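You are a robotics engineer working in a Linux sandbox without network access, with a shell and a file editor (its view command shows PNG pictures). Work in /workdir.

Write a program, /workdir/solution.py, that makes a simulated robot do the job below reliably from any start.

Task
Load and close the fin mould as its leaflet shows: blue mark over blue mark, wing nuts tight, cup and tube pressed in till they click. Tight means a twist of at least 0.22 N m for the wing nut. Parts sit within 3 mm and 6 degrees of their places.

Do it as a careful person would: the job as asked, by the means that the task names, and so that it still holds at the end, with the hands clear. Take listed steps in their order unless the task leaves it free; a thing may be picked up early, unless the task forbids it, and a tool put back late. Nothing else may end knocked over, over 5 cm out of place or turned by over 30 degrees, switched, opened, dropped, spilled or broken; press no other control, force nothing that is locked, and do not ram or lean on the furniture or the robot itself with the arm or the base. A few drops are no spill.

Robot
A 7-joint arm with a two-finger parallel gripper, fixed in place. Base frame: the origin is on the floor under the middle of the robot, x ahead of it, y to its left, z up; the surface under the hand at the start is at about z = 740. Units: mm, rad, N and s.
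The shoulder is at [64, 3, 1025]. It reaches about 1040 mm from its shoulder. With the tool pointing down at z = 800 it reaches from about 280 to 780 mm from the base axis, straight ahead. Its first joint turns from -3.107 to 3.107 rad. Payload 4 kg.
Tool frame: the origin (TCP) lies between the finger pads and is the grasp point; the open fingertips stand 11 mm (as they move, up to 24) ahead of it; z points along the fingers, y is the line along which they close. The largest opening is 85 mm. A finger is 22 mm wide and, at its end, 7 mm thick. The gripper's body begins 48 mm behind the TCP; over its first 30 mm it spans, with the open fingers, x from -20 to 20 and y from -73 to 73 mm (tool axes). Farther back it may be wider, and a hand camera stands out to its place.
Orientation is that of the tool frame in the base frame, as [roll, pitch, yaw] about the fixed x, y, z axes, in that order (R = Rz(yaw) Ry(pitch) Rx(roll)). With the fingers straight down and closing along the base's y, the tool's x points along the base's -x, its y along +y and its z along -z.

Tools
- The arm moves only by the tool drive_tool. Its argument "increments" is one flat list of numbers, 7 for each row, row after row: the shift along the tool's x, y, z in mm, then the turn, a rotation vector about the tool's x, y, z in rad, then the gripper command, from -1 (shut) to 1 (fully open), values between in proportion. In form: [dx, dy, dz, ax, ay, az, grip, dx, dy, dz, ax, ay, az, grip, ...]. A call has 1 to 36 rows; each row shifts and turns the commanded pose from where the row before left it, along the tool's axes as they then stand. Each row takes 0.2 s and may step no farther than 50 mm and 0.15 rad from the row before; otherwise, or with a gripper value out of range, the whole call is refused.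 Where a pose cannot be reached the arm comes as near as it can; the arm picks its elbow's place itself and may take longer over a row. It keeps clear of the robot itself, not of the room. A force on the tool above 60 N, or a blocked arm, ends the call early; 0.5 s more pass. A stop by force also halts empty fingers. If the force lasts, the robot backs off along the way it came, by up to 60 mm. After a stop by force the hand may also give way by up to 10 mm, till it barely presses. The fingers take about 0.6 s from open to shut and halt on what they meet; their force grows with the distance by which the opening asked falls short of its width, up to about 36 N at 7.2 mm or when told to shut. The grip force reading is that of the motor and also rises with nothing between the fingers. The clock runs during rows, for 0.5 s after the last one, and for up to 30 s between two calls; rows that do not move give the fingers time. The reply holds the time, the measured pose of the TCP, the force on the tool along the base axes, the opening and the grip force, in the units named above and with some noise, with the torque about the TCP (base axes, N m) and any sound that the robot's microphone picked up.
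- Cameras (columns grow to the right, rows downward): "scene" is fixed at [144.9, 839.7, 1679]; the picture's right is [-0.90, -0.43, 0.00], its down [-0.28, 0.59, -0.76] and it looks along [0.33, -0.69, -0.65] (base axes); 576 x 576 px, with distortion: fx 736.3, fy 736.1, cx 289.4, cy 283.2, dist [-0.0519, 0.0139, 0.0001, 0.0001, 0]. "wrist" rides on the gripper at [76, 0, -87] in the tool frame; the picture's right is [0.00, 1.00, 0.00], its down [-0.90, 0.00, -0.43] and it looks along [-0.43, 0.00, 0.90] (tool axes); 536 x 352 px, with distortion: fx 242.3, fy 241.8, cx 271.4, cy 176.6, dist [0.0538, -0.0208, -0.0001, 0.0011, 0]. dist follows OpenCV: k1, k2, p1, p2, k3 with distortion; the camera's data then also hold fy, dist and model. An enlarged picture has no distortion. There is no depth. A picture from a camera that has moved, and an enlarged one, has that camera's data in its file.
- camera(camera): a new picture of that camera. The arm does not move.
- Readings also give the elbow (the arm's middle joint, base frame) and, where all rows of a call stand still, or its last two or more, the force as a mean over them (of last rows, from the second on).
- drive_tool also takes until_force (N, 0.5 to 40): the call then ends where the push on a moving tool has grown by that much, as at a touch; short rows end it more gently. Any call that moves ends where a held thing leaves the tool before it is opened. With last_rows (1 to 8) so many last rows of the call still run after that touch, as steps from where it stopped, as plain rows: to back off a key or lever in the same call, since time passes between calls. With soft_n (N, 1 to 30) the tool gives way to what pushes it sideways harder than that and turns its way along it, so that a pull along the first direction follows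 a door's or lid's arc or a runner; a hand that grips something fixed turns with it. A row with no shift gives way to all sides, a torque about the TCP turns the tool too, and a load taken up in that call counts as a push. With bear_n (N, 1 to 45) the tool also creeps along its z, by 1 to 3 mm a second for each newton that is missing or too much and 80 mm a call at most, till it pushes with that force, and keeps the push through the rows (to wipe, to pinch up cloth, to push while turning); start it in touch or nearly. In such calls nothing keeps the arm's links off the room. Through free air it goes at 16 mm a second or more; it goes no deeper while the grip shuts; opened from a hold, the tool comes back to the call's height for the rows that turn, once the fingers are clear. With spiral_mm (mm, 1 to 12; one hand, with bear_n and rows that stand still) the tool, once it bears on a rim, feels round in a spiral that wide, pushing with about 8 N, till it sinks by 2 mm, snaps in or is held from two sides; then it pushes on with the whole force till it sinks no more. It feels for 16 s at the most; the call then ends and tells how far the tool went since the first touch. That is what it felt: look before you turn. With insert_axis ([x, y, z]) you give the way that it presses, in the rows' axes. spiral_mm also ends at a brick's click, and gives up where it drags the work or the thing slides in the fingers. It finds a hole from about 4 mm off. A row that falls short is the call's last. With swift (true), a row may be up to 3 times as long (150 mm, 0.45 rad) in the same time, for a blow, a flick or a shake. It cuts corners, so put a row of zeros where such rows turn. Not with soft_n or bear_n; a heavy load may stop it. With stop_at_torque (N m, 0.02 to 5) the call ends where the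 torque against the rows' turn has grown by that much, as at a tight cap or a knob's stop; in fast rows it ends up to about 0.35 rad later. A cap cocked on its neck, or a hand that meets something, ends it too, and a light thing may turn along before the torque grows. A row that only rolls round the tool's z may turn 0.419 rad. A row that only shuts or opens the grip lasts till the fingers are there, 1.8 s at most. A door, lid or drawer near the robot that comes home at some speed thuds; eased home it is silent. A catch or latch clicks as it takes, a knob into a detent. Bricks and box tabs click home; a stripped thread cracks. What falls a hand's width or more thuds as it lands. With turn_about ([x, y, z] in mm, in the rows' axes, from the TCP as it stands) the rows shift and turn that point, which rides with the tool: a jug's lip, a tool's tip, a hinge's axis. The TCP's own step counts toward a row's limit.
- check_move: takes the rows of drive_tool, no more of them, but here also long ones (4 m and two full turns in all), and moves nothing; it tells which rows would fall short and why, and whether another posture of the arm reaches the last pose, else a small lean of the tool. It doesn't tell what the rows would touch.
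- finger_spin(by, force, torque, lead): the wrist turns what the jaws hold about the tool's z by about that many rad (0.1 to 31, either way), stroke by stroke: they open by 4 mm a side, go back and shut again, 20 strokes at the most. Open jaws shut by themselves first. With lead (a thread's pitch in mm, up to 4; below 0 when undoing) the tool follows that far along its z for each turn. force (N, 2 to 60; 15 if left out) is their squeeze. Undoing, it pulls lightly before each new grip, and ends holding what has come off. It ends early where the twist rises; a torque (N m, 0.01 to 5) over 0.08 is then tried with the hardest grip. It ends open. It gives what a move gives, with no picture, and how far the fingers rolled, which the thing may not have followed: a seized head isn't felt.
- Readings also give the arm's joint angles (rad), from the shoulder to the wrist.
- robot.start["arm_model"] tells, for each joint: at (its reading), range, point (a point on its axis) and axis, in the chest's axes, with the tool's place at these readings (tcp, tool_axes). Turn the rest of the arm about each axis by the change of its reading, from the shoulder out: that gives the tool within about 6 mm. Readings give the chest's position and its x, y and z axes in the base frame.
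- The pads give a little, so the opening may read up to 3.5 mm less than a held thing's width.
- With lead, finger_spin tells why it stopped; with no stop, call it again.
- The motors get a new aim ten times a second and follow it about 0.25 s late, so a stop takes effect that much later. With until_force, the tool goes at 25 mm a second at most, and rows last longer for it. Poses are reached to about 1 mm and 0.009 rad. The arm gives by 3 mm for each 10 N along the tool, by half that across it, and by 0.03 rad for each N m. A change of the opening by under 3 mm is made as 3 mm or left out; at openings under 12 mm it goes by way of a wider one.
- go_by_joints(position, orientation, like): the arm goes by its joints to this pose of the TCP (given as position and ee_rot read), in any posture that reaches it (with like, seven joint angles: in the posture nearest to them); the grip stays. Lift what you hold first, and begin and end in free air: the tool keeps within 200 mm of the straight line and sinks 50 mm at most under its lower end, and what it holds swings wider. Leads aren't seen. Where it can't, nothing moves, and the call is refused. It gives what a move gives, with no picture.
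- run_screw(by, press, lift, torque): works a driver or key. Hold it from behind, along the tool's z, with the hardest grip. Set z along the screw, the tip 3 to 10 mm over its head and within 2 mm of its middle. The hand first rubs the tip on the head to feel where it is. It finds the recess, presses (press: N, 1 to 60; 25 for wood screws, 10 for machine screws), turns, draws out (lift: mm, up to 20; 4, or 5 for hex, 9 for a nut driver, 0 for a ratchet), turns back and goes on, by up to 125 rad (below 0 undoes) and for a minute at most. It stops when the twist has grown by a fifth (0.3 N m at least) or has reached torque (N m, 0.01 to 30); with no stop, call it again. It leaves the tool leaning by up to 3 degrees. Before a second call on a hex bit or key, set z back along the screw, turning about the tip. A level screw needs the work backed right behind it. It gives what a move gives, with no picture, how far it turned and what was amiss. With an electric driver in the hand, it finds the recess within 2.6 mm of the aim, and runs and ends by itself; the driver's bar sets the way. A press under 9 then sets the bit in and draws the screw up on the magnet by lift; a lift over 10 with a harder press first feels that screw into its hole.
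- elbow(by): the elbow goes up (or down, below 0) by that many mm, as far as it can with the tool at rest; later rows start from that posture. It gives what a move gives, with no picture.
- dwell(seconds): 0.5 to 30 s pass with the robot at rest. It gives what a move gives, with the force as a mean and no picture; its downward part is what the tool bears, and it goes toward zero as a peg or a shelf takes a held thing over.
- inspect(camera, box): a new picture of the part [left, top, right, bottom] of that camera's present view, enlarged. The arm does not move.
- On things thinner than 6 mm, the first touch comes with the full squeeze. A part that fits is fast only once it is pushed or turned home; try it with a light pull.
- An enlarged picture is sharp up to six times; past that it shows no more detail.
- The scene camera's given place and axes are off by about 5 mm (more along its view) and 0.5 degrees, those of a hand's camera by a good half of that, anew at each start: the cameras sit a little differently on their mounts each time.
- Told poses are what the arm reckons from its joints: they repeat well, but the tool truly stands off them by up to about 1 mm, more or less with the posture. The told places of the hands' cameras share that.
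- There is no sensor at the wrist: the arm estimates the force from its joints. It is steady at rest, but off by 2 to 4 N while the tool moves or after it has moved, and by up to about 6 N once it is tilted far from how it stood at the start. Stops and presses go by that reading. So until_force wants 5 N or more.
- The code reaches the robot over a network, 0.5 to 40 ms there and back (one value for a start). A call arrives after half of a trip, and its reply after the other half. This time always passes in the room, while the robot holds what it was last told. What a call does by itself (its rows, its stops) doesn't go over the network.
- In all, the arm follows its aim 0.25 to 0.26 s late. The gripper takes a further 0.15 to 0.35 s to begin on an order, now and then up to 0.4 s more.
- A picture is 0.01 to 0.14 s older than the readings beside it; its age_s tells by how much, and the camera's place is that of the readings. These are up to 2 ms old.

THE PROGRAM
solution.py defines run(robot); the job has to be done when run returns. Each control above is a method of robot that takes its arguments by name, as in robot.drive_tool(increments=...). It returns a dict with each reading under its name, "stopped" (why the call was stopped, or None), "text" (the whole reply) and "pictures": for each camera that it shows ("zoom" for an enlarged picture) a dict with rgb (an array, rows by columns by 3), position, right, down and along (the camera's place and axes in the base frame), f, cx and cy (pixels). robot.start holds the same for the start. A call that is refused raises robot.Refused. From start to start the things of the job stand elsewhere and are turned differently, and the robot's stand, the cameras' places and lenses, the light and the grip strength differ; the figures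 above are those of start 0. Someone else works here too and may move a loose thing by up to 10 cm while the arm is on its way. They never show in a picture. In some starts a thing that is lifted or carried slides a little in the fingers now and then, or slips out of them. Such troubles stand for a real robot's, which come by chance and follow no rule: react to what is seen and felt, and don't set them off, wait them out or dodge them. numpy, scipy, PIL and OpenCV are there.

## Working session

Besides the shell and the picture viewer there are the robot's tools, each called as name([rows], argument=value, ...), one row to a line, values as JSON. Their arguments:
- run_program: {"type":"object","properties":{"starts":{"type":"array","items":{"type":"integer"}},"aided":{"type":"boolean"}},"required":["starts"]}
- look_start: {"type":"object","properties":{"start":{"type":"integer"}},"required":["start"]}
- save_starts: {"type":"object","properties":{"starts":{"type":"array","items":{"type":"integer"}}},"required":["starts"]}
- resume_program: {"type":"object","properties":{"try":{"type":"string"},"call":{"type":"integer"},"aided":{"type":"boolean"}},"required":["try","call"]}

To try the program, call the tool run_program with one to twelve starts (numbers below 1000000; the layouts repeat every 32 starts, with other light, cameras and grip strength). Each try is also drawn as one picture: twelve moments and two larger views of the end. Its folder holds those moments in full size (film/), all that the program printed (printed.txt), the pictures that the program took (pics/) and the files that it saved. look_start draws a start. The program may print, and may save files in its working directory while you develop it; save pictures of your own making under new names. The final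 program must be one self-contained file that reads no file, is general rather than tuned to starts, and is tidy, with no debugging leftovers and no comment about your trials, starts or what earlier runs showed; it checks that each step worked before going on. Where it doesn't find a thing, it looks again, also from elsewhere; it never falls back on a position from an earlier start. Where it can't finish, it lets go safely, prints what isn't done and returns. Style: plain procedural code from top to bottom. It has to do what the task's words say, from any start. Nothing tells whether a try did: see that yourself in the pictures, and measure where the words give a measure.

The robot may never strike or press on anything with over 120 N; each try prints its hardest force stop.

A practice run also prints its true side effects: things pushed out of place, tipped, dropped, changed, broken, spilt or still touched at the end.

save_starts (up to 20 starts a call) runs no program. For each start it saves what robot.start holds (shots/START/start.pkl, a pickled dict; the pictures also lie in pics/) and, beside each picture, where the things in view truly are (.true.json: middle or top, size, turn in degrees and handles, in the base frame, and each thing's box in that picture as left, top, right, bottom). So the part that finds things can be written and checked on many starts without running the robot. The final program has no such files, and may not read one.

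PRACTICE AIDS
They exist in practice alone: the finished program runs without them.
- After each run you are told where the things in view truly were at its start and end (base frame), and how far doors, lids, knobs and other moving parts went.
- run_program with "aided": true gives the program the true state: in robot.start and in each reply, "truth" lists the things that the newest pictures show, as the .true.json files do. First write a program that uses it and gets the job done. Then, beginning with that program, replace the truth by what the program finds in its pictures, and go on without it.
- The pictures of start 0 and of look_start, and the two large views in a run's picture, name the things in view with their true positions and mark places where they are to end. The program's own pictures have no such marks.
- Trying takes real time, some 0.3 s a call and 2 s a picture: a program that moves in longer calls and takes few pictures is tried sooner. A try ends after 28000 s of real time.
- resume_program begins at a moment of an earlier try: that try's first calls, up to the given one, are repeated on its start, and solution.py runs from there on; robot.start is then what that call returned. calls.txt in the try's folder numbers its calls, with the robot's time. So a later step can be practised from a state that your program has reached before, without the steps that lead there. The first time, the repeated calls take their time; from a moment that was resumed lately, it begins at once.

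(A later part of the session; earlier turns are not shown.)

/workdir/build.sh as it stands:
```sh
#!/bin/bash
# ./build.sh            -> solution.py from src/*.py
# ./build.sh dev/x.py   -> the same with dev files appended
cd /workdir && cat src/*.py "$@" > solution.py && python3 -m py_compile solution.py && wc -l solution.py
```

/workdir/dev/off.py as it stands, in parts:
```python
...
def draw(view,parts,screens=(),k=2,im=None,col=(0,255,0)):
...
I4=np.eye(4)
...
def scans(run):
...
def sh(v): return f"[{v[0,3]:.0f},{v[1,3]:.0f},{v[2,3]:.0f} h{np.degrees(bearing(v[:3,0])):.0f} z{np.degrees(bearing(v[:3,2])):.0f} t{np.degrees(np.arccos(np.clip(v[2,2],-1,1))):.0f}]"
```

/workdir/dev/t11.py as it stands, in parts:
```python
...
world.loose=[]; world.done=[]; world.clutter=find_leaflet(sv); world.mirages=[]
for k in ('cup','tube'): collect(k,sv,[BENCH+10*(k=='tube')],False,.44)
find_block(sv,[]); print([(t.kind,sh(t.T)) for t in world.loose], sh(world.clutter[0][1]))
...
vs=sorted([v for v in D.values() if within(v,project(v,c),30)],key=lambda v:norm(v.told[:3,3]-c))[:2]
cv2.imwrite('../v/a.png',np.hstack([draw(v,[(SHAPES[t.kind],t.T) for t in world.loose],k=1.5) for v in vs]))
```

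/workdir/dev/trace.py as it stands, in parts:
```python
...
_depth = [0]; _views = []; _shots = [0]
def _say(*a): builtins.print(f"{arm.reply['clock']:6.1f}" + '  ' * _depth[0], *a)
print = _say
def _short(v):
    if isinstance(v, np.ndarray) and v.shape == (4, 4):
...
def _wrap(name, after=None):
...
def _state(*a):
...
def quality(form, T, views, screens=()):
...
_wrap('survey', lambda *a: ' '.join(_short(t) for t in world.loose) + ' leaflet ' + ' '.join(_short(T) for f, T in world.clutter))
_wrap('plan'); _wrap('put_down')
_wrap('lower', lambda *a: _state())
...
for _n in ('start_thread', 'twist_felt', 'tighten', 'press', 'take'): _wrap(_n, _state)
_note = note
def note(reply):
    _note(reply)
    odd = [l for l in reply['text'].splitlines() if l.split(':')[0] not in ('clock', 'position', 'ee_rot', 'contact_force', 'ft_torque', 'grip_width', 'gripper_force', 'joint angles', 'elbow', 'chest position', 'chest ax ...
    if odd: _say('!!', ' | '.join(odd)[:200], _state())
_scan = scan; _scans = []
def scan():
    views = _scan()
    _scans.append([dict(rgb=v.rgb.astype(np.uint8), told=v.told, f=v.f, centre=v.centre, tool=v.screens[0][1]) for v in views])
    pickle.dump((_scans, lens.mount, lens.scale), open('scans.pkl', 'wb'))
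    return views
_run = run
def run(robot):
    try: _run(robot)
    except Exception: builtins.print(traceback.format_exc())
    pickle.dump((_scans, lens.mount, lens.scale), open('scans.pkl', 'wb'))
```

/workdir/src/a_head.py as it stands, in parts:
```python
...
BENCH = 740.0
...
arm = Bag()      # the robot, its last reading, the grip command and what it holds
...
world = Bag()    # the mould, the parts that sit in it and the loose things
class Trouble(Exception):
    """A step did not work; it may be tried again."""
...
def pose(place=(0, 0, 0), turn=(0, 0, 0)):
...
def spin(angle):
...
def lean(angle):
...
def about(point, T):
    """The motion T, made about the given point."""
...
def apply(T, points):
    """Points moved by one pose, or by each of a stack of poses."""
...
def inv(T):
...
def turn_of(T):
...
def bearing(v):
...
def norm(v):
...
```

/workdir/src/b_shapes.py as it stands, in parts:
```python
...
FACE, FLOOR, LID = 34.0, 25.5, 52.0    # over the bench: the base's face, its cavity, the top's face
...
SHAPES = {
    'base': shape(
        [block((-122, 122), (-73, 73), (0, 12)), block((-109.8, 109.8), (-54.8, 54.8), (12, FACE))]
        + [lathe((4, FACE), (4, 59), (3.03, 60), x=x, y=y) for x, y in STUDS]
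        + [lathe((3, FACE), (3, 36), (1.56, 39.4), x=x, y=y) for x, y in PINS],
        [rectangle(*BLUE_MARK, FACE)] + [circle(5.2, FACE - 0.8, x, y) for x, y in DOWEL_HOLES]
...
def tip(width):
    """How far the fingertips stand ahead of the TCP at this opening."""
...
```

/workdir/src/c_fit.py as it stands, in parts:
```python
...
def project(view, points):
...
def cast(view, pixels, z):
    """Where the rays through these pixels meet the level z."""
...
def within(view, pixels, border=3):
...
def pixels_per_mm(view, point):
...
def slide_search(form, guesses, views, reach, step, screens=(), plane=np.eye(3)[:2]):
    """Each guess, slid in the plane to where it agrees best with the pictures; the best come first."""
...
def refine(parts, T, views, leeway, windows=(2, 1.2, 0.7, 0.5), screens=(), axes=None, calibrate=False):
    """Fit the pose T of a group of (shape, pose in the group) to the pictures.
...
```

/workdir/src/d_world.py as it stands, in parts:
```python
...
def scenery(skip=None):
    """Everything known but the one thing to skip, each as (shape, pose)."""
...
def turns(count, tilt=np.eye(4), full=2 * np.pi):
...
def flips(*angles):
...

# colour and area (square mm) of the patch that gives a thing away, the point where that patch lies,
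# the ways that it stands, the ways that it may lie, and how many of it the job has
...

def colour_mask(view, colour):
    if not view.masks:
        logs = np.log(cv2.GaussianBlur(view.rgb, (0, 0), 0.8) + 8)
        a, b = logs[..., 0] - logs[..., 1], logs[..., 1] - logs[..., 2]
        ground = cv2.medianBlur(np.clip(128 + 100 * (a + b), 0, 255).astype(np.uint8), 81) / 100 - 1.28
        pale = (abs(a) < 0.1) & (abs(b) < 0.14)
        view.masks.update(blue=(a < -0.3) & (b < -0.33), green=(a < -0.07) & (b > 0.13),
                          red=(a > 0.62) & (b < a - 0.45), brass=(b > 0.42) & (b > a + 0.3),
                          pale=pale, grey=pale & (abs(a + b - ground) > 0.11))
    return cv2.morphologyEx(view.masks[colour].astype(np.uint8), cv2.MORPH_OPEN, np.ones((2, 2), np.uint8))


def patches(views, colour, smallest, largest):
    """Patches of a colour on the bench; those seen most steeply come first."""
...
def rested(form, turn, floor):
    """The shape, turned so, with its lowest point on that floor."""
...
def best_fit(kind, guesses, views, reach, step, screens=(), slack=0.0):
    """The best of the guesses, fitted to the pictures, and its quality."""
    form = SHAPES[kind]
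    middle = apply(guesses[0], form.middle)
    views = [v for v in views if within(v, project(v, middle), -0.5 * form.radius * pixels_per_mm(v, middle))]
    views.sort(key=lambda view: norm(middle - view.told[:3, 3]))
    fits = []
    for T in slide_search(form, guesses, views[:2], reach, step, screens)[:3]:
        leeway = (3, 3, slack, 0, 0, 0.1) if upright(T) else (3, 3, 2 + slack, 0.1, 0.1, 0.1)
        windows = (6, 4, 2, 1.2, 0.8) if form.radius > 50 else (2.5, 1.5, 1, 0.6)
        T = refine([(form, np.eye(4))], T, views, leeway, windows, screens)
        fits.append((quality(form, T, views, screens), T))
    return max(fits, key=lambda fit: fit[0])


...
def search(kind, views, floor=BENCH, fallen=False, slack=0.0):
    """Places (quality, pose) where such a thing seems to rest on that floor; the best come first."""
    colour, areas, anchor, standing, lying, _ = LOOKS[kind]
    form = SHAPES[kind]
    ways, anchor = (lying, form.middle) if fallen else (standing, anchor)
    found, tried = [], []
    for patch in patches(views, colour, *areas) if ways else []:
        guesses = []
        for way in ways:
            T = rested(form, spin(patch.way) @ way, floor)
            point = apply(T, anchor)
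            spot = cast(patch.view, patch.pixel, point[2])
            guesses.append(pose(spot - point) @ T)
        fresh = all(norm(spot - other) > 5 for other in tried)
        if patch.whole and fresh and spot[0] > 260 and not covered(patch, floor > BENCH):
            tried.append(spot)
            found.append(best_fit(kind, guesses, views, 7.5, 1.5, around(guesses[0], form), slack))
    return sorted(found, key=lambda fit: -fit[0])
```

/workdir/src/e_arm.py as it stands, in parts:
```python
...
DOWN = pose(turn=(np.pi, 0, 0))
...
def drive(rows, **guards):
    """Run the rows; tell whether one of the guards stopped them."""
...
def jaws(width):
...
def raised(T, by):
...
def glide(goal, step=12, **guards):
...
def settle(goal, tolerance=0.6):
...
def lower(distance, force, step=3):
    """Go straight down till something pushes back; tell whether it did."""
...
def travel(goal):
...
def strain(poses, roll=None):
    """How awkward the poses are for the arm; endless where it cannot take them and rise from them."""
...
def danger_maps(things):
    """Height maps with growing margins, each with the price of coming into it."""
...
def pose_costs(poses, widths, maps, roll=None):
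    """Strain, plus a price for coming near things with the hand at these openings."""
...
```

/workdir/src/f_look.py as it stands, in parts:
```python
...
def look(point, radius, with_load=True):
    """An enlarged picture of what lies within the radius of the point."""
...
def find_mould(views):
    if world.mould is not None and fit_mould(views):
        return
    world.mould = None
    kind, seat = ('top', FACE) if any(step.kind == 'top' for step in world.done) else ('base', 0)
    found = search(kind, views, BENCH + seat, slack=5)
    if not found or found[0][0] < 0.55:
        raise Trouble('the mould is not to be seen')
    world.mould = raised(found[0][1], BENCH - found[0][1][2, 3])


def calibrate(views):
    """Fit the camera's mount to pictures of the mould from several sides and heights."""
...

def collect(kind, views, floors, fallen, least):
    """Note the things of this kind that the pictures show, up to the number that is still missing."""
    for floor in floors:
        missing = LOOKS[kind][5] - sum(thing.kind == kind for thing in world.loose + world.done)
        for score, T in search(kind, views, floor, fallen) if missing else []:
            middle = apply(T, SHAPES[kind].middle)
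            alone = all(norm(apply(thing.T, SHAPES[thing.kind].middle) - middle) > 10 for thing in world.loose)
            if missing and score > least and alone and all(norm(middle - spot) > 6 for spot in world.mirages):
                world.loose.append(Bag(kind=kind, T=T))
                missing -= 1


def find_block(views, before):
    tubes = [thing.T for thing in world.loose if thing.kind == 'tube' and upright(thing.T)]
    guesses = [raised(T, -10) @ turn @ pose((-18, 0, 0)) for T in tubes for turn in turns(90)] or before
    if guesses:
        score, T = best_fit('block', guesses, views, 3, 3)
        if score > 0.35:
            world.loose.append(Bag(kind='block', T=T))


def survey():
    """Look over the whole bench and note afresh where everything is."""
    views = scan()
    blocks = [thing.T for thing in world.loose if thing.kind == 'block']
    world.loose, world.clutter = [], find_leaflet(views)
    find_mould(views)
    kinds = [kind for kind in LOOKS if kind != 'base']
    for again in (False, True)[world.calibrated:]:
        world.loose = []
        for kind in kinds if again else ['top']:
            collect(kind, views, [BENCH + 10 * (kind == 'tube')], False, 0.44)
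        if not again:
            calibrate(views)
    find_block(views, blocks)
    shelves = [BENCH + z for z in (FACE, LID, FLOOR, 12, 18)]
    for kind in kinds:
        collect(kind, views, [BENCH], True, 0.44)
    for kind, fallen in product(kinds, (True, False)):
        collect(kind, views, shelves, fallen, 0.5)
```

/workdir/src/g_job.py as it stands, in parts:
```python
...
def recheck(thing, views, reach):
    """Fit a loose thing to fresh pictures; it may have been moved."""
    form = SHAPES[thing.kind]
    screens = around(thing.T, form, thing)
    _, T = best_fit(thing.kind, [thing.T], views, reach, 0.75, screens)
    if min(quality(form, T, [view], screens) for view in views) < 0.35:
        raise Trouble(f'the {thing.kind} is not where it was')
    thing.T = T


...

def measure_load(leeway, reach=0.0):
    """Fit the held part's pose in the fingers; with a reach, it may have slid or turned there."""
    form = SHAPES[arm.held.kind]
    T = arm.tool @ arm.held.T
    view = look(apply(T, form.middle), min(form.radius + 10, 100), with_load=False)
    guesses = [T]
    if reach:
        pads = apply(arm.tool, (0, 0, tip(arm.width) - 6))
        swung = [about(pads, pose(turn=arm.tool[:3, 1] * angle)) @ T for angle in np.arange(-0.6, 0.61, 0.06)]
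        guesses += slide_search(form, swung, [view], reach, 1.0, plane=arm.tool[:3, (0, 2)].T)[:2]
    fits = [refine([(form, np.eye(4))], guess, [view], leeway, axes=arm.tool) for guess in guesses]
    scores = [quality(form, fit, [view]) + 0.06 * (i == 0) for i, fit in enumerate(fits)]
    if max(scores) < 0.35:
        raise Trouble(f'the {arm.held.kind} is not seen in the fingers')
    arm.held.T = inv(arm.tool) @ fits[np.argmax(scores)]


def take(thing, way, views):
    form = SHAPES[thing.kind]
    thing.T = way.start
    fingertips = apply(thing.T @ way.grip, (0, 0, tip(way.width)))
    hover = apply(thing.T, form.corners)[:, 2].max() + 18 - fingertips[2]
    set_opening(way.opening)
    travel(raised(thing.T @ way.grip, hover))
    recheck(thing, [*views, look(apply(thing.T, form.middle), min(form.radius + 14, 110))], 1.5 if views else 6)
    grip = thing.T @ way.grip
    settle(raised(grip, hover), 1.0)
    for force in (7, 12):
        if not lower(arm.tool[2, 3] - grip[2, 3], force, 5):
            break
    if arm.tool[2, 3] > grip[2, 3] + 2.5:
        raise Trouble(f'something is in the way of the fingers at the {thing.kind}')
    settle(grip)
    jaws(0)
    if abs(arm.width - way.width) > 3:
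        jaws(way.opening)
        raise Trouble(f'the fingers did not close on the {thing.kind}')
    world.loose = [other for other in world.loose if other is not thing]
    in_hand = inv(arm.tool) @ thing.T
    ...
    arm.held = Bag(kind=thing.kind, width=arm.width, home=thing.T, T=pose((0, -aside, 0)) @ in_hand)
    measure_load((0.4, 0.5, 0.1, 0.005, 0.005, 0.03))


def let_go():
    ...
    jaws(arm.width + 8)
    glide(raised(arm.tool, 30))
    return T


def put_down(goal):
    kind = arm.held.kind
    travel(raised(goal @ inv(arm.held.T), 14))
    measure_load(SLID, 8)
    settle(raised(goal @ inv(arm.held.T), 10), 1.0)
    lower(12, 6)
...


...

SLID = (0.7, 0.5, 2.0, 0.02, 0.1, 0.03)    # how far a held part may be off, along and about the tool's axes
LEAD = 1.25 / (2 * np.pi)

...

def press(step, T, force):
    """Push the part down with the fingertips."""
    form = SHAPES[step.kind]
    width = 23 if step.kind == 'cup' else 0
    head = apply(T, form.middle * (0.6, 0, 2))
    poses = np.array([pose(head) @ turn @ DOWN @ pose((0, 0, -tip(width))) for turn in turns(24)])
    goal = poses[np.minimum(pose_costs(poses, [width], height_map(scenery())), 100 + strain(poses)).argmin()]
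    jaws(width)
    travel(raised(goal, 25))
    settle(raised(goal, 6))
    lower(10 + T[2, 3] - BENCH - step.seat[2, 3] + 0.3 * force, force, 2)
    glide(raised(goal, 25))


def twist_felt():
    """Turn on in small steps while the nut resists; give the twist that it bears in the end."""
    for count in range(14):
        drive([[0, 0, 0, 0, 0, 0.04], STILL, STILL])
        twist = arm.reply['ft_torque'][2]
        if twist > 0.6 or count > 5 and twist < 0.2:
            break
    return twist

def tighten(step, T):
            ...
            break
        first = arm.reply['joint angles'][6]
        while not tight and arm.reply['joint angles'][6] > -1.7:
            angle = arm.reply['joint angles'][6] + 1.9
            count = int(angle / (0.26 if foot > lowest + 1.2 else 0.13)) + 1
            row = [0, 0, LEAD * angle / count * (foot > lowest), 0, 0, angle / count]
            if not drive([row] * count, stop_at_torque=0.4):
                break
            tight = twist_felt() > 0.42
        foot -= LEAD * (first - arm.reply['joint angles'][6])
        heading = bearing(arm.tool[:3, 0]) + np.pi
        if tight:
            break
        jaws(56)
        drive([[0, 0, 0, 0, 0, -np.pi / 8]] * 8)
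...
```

```bash
cd /workdir && python3 - <<'EOF'
p='src/d_world.py'; s=open(p).read()
a=s.index("# colour and area (square mm)"); b=s.index("def colour_mask(")
s=s[:a]+'''def looks(count, colour, areas, anchor, least, standing, lying=()):
    """count: how many the job has. colour, areas (square mm), anchor: the patch that gives one away, and
    where on it that lies. least: the quality that a true fit has. standing, lying: the ways that it rests.
    """
    return Bag(count=count, colour=colour, areas=areas, anchor=anchor, least=least, standing=standing, lying=lying)


LOOKS = {
    'base': looks(1, 'blue', (150, 800), (-45, -46.5, FACE), 0.55, flips(-0.05, 0, 0.05)),
    'top': looks(1, 'blue', (150, 800), (-45, -46.5, 18), 0.58, flips(-0.05, 0, 0.05)),
    'core': looks(1, 'green', (3000, 9000), (37, 5, 17), 0.58, flips(-0.2, -0.15, -0.1, -0.05)),
    'cup': looks(1, 'red', (400, 2200), (0, 0, 22), 0.6, turns(1),
                 turns(24, lean(1.35)) + turns(24, lean(1.57)) + turns(24, lean(1.8))),
    'tube': looks(1, 'grey', (40, 1100), (0, 0, 38), 0.5, turns(1), turns(36, lean(np.pi / 2))),
    'nut': looks(2, 'grey', (90, 1000), (0, 0, 7), 0.42, turns(12, full=np.pi), turns(24, pose(turn=(2.06, 0, 0)))),
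    'bush': looks(2, 'brass', (25, 420), (0, 0, 15), 0.52, turns(1), turns(12, lean(np.pi / 2), np.pi)),
    'dowel': looks(2, 'grey', (14, 420), (0, 0, 35), 0.44, turns(1), turns(18, lean(np.pi / 2), np.pi)),
}


'''+s[b:]
s=s.replace("views[:2], reach, step, screens)[:3]:","views[:2], reach, step, screens)[:8 if kind == 'cup' else 3]:")
s=s.replace('''    colour, areas, anchor, standing, lying, _ = LOOKS[kind]
    form = SHAPES[kind]
    ways, anchor = (lying, form.middle) if fallen else (standing, anchor)
''','''    sort, form = LOOKS[kind], SHAPES[kind]
    ways, anchor = (sort.lying, form.middle) if fallen else (sort.standing, sort.anchor)
''').replace("patches(views, colour, *areas) if ways","patches(views, sort.colour, *sort.areas) if ways")
s=s.replace('''    return sorted(found, key=lambda fit: -fit[0])
''','''    found = [(score - 0.2 * sum(norm(T[:3, 3] - spot) < 8 for spot in world.mirages), T)
             for score, T in found if score > sort.least]
    return [T for _, T in sorted(found, key=lambda fit: -fit[0])]
''').replace('"""Places (quality, pose) where such a thing seems to rest on that floor; the best come first."""','"""Poses in which such a thing seems to rest on that floor; the most likely come first."""')
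open(p,'w').write(s)

p='src/f_look.py'; s=open(p).read()
s=s.replace('''    if not found or found[0][0] < 0.55:
        raise Trouble('the mould is not to be seen')
    world.mould = raised(found[0][1], BENCH - found[0][1][2, 3])''','''    if not found:
        raise Trouble('the mould is not to be seen')
    world.mould = raised(found[0], BENCH - found[0][2, 3])''')
a=s.index("def collect("); b=s.index("def find_block(")
s=s[:a]+'''def collect(kind, views, floor, fallen):
    """Note the things of this kind that the pictures show, up to the number that is still missing."""
    missing = LOOKS[kind].count - sum(thing.kind == kind for thing in world.loose + world.done)
    for T in search(kind, views, floor, fallen) if missing else []:
        middle = apply(T, SHAPES[kind].middle)
        if missing and all(norm(apply(thing.T, SHAPES[thing.kind].middle) - middle) > 10 for thing in world.loose):
            world.loose.append(Bag(kind=kind, T=T))
            missing -= 1


'''+s[b:]
a=s.index("    kinds = [kind for kind in LOOKS"); 
s=s[:a]+'''    if not world.calibrated:
        collect('top', views, BENCH, False)
        calibrate(views)
        world.loose = []
    kinds = list(LOOKS)[1:]
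    for kind in kinds:
        collect(kind, views, BENCH + 10 * (kind == 'tube'), kind == 'cup')
    find_block(views, blocks)
    for floor, kind, fallen in product((0, FACE, LID, FLOOR, 12, 18), kinds, (True, False)):
        collect(kind, views, BENCH + floor, fallen)
'''
open(p,'w').write(s)

p='src/g_job.py'; s=open(p).read()
s=s.replace('''    _, T = best_fit(thing.kind, [thing.T], views, reach, 0.75, screens)
    if min(quality(form, T, [view], screens) for view in views) < 0.35:
''','''    _, T = best_fit(thing.kind, [thing.T], views, reach, 0.75, screens)
    if min(quality(form, T, [view], screens) for view in views) < LOOKS[thing.kind].least - 0.08:
        world.mirages.append(thing.T[:3, 3])
''')
a=s.index("def measure_load("); b=s.index("def take(")
s=s[:a]+'''def measure_load(may_have_slid=True):
    """Fit the held part's pose in the fingers."""
    form = SHAPES[arm.held.kind]
    T = arm.tool @ arm.held.T
    view = look(apply(T, form.middle), min(form.radius + 10, 100), with_load=False)
    fits = [refine([(form, np.eye(4))], T, [view], (0.3, 0.4, 0.1, 0.004, 0.004, 0.02), axes=arm.tool)]
    if may_have_slid:
        pads = apply(arm.tool, (0, 0, tip(arm.width) - 6))
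        swung = [about(pads, pose(turn=arm.tool[:3, 1] * angle)) @ T for angle in np.arange(-0.6, 0.61, 0.06)]
        for guess in [T] + slide_search(form, swung, [view], 8, 1.0, plane=arm.tool[:3, (0, 2)].T)[:2]:
            fits.append(refine([(form, np.eye(4))], guess, [view], (0.7, 0.5, 2.0, 0.02, 0.05, 0.03), axes=arm.tool))
    scores = [quality(form, fit, [view]) + 0.08 * (i == 0) for i, fit in enumerate(fits)]
    if max(scores) < 0.35:
        raise Trouble(f'the {arm.held.kind} is not seen in the fingers')
    arm.held.T = inv(arm.tool) @ fits[np.argmax(scores)]


'''+s[b:]
s=s.replace("measure_load((0.4, 0.5, 0.1, 0.005, 0.005, 0.03))","measure_load(may_have_slid=False)").replace("measure_load(SLID, 8)","measure_load()")
s=s.replace("SLID = (0.7, 0.5, 2.0, 0.02, 0.1, 0.03)    # how far a held part may be off, along and about the tool's axes\n","")
a=s.index("def press("); b=s.index("def twist_felt(")
s=s[:a]+'''def press(step, T, force):
    """Push the part down: the cup in a grip from above, the others with the fingertips."""
    form = SHAPES[step.kind]
    opening, width, depth = (46, 31.6, 14) if step.kind == 'cup' else (0, 0, 0)
    head = apply(T, form.middle * (0.6, 0, 2))
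    poses = np.array([pose(head) @ turn @ DOWN @ pose((0, 0, depth - tip(width))) for turn in turns(24)])
    goal = poses[np.minimum(pose_costs(poses, [opening], danger_maps(scenery())), 100 + strain(poses)).argmin()]
    jaws(opening)
    travel(raised(goal, 25))
    settle(raised(goal, depth + 6))
    if depth:
        lower(depth + 6, 8)
        jaws(0)
    lower(arm.tool[2, 3] - goal[2, 3] + T[2, 3] - BENCH - step.seat[2, 3] + 4 + 0.3 * force, force, 2)
    if depth:
        glide(goal, 2, until_force=force)
        jaws(opening)
    glide(raised(goal, 25))


'''+s[b:]
a=s.index("        first = arm.reply['joint angles'][6]\n"); b=s.index("        if tight:\n")
s=s[:a]+'''        while not tight and arm.reply['joint angles'][6] > -1.7:
            angle = min(arm.reply['joint angles'][6] + 1.9, 3.1)
            count = int(angle / (0.26 if foot > lowest + 1.2 else 0.13)) + 1
            before = arm.tool
            stopped = drive([[0, 0, LEAD * angle / count * (foot > lowest), 0, 0, angle / count]] * count,
                            stop_at_torque=0.4)
            foot -= LEAD * abs(turn_of(inv(before) @ arm.tool)[2])
            if not stopped:
                break
            tight = twist_felt() > 0.42
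        heading = bearing(arm.tool[:3, 0]) + np.pi
'''+s[b:]
s=s.replace('''    glide(raised(arm.tool, 30))
    return tight''','''    glide(raised(arm.tool, 30))
    note(arm.robot.elbow(by=300))
    return tight''')
open(p,'w').write(s)

p='dev/trace.py'; s=open(p).read()
s=s.replace("_wrap('plan'); ","_wrap('plan_move', lambda r, *a: '' if r.direct else 'VIA'); ")
s=s.replace('''    _note(reply)
''','''    _note(reply)
    _detail.write(f"{reply['clock']:6.1f} {'/'.join(f.name for f in traceback.extract_stack()[:-1] if f.name in _named)} {_state()} g{reply['gripper_force']} {(reply['stopped'] or '')[:60]}\\n"); _detail.flush()
''').replace("_note = note\n","_note = note; _detail = open('detail.txt', 'w'); _named = set('take put_down travel glide settle lower jaws aim sink start_thread press tighten twist_felt let_go examine find_in_seat scan calibrate unwind clear_hand'.split())\n")
s=s.replace("    try: _run(robot)","    try: _run(robot)").replace("""    _scans.append(""","""    _scans.append(""")
open(p,'w').write(s)
EOF
sed -i "s/collect(k,sv,\[BENCH+10\*(k=='tube')\],False,.44)/collect(k,sv,BENCH+10*(k=='tube'),k=='cup')/" dev/t8.py dev/t11.py
./build.sh dev/trace.py; cat > dev/t12.py <<'EOF'
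from off import *
# offline survey replay: t12.py run [scan index]
S=scans(sys.argv[1]); 
for sv in S[int(sys.argv[2]):int(sys.argv[2])+1] if len(sys.argv)>2 else S:
    world.mould=None; world.loose=[]; world.done=[]; world.clutter=[]; world.mirages=[]; world.calibrated=True
    scan=lambda: sv
    import off; off.scan=scan
    t=time.time(); survey(); print(sh(world.mould),[(t.kind,sh(t.T)) for t in world.loose],time.time()-t)
EOF
cd dev; python3 t12.py 013_start4 0;  python3 t12.py 013_start3 0
```

```text
1432 solution.py
[472,96,740 h101 z-86 t0] [('top', '[556,409,740 h-78 z21 t0]'), ('core', '[408,-232,740 h-15 z-166 t0]'), ('tube', '[655,-147,750 h-3 z58 t0]'), ('nut', '[579,-216,740 h22 z131 t0]'), ('nut', '[632,93,740 h34 z-157 t0]'), ('bush', '[465,-65,740 h21 z179 t0]'), ('bush', '[628,145,740 h-35 z57 t0]'), ('dowel', '[521,-140,740 h-3 z-150 t0]'), ('dowel', '[619,239,740 h-62 z12 t0]'), ('block', '[655,-127,740 h-90 z127 t0]'), ('cup', '[616,-8,757 h12 z18 t74]')] 15.704945087432861
[491,72,740 h-91 z-95 t0] [('top', '[426,397,740 h145 z165 t0]'), ('core', '[349,-81,740 h-89 z165 t0]'), ('cup', '[510,-192,756 h-69 z-68 t89]'), ('tube', '[618,-208,750 h-42 z59 t0]'), ('nut', '[467,-97,740 h-9 z81 t0]'), ('nut', '[352,-1,740 h28 z-37 t0]'), ('bush', '[436,-184,740 h30 z148 t0]'), ('bush', '[628,136,740 h-35 z22 t0]'), ('dowel', '[426,-137,740 h23 z-79 t0]'), ('dowel', '[618,-44,740 h-72 z-32 t0]'), ('block', '[620,-188,740 h-98 z135 t0]')] 9.424692869186401
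```

```bash
cd /workdir/dev && cat > t9.py <<'EOF'
from off import *
S=scans('013_start4'); sv=S[0]
world.mould=None; world.loose=[]; world.done=[]; world.clutter=[]
form=SHAPES['cup']; L=LOOKS['cup']; ims=[]
for patch in patches(sv,L.colour,*L.areas):
    print(patch.place,patch.whole,patch.way)
    if not patch.whole or patch.place[0]>700: continue
    guesses=[]
    for way in L.lying:
        T = rested(form, spin(patch.way) @ way, BENCH)
        point = apply(T, form.middle); spot = cast(patch.view, patch.pixel, point[2]); guesses.append(pose(spot - point) @ T)
    print(spot)
    middle = apply(guesses[0], form.middle)
    views = [v for v in sv if within(v, project(v, middle), -0.5 * form.radius * pixels_per_mm(v, middle))]
    views.sort(key=lambda view: norm(middle - view.told[:3, 3]))
    r=slide_search(form,guesses,views[:2],7.5,1.5)
    for T in r[:8]:
        T2=refine([(form,I4)],T,views,(3,3,2,.1,.1,.1),(2.5,1.5,1,.6))
        print('  ',sh(T),sh(T2),quality(form,T2,views))
    ims=[draw(v,[(form,r[0])],k=1) for v in views[:4]]
    break
cv2.imwrite('../v/a.png',np.vstack([np.hstack(ims[:2]),np.hstack(ims[2:4])]))
EOF
python3 t9.py
```

```text
[643.602  -5.699 740.   ] False 0.08139922420443584
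[643.658  -5.572 740.   ] False 0.07786310604423163
[644.489  -8.147 740.   ] True 0.108482849201352
[639.022  -3.153 760.057]
   [632,23,765 h111 z-69 t103] [633,23,766 h117 z-70 t106] 0.3864187823663883
   [639,22,756 h-84 z-84 t90] [638,22,755 h14 z-77 t90] 0.450028382498964
   [640,24,765 h96 z-84 t103] [639,24,767 h99 z-81 t107] 0.2846072063546693
   [664,2,765 h6 z-174 t103] [665,3,762 h-6 z-167 t99] 0.59434018098705
   [617,-8,754 h21 z21 t77] [617,-8,757 h24 z21 t76] 0.5652015185165628
   [639,23,754 h-84 z-84 t77] [638,23,753 h-79 z-79 t79] 0.44386928658781205
   [662,11,765 h21 z-159 t103] [662,11,766 h22 z-163 t105] 0.39722349833970766
   [633,22,756 h-69 z-69 t90] [633,22,758 h130 z-69 t97] 0.40071198139865677
```

View /workdir/v/a.png

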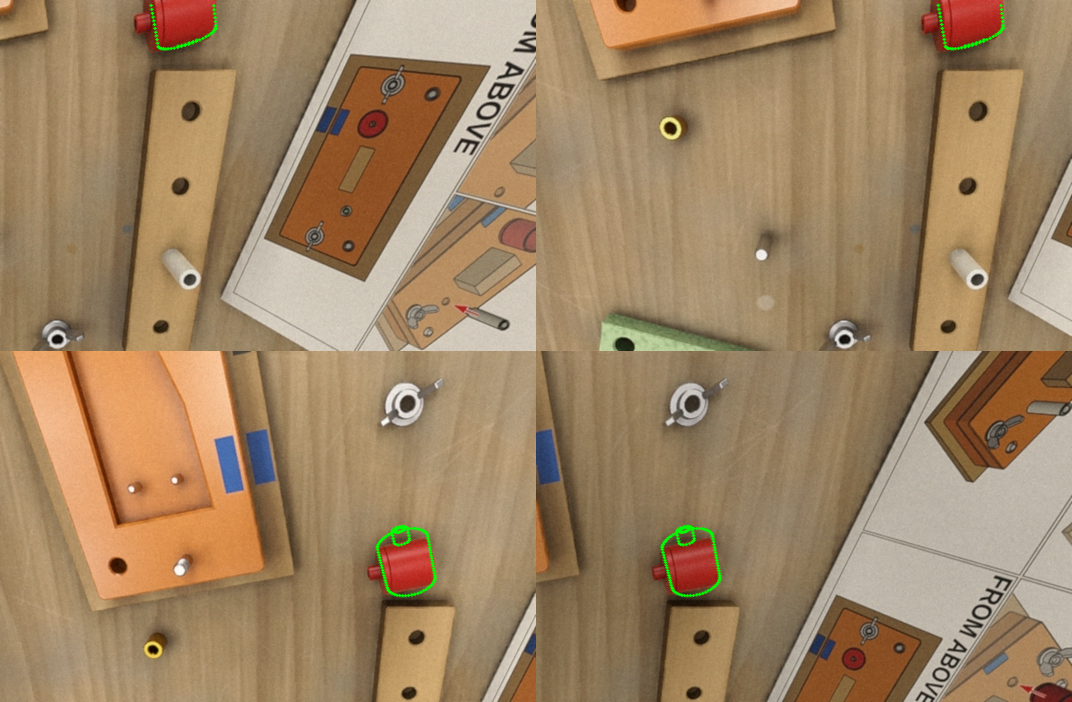

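```bash
cd /workdir && python3 - <<'EOF'
p='src/d_world.py'; s=open(p).read()
s=s.replace('''    views.sort(key=lambda view: norm(middle - view.told[:3, 3]))
    fits = []
    for T in slide_search(form, guesses, views[:2], reach, step, screens)[:8 if kind == 'cup' else 3]:
''','''    corners = apply(guesses[0], form.corners)
    views.sort(key=lambda view: norm(middle - view.told[:3, 3]) - 500 * within(view, project(view, corners)).mean())
    pair = views[:1] + [view for view in views if norm(view.told[:3, 3] - views[0].told[:3, 3]) > 20][:1]
    fits = []
    for T in slide_search(form, guesses, pair, reach, step, screens)[:6 if kind == 'cup' else 3]:
''')
open(p,'w').write(s)
EOF
cd dev; python3 t12.py 013_start4 0 & python3 t12.py 013_start3 0; wait; cat t7.py
```

```text
[491,72,740 h-91 z-96 t0] [('top', '[426,397,740 h145 z165 t0]'), ('core', '[349,-81,740 h-89 z165 t0]'), ('cup', '[510,-192,756 h-69 z-68 t89]'), ('tube', '[618,-208,750 h-42 z59 t0]'), ('nut', '[467,-97,740 h-9 z81 t0]'), ('nut', '[352,-1,740 h28 z-37 t0]'), ('bush', '[436,-184,740 h30 z148 t0]'), ('bush', '[628,136,740 h-35 z22 t0]'), ('dowel', '[426,-137,740 h23 z-79 t0]'), ('dowel', '[618,-44,740 h-72 z-32 t0]'), ('block', '[620,-188,740 h-98 z134 t0]')] 8.247507572174072
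[472,96,740 h101 z-128 t0] [('top', '[556,409,740 h-78 z24 t0]'), ('core', '[408,-232,740 h-15 z-166 t0]'), ('cup', '[616,-8,757 h69 z12 t89]'), ('tube', '[655,-147,750 h-3 z58 t0]'), ('nut', '[579,-216,740 h22 z131 t0]'), ('nut', '[632,93,740 h34 z-157 t0]'), ('bush', '[465,-65,740 h21 z179 t0]'), ('bush', '[628,145,740 h-35 z57 t0]'), ('dowel', '[521,-140,740 h-3 z-150 t0]'), ('dowel', '[619,239,740 h-62 z0 t0]'), ('block', '[655,-127,740 h-90 z125 t0]')] 10.087121725082397
from off import *
cal=pickle.load(open('cal.pkl','rb'))
for s in STARTS:
    D=load(f'012_start{s}'); Tr=truth(s); lens.mount,lens.scale=I4,1.
    sv=[v for t,v in D.items() if t.startswith('sv')]
    world.mould=None; world.loose=[]; world.done=[]; t=time.time()
    world.clutter=find_leaflet(sv)
    print('START',s,[(apply(T,f.middle).round(),np.degrees(bearing(T[:3,0])).round(),np.ptp(f.corners[:,1]).round()) for f,T in world.clutter],[(o['centre'],o['yaw']+90) for o in Tr if 'leaflet' in o['name']])
    for n in LOOKS:
        R=search(n,sv,BENCH+10*(n=='tube'),slack=5*(n=='base'))
        C=np.array([o['centre'] for o in Tr if o['name'].split()[-1]==n.replace('base','mould')])
        print('  ',n,[f'{q:.2f}@{norm(C-apply(T,SHAPES[n].middle)).min():.0f}' for q,T in R][:4],len(R),round(time.time()-t,1))
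        if n=='base': lens.mount,lens.scale,world.mould=cal[s]
        else:
            k=0
            for q,T in R:
                if k<LOOKS[n][5]: world.loose.append(Bag(kind=n,T=T)); k+=1
```

```bash
cd /workdir && python3 - <<'EOF'
p='dev/trace.py'; s=open(p).read()
s=s.replace('''def _say(*a): builtins.print(f"{arm.reply['clock']:6.1f}" + '  ' * _depth[0], *a)
print = _say
''','''_tracefile = open('trace.txt', 'w')
def _say(*a): builtins.print(f"{arm.reply['clock']:6.1f}" + '  ' * _depth[0], *a, file=_tracefile, flush=True)
def print(*a):
    _say('>>', *a)
    if 'is in place' not in a[0]: builtins.print(f"{arm.reply['clock']:.0f}", *a)
''')
open(p,'w').write(s)
EOF
./build.sh dev/trace.py
```

```text
1437 solution.py
```

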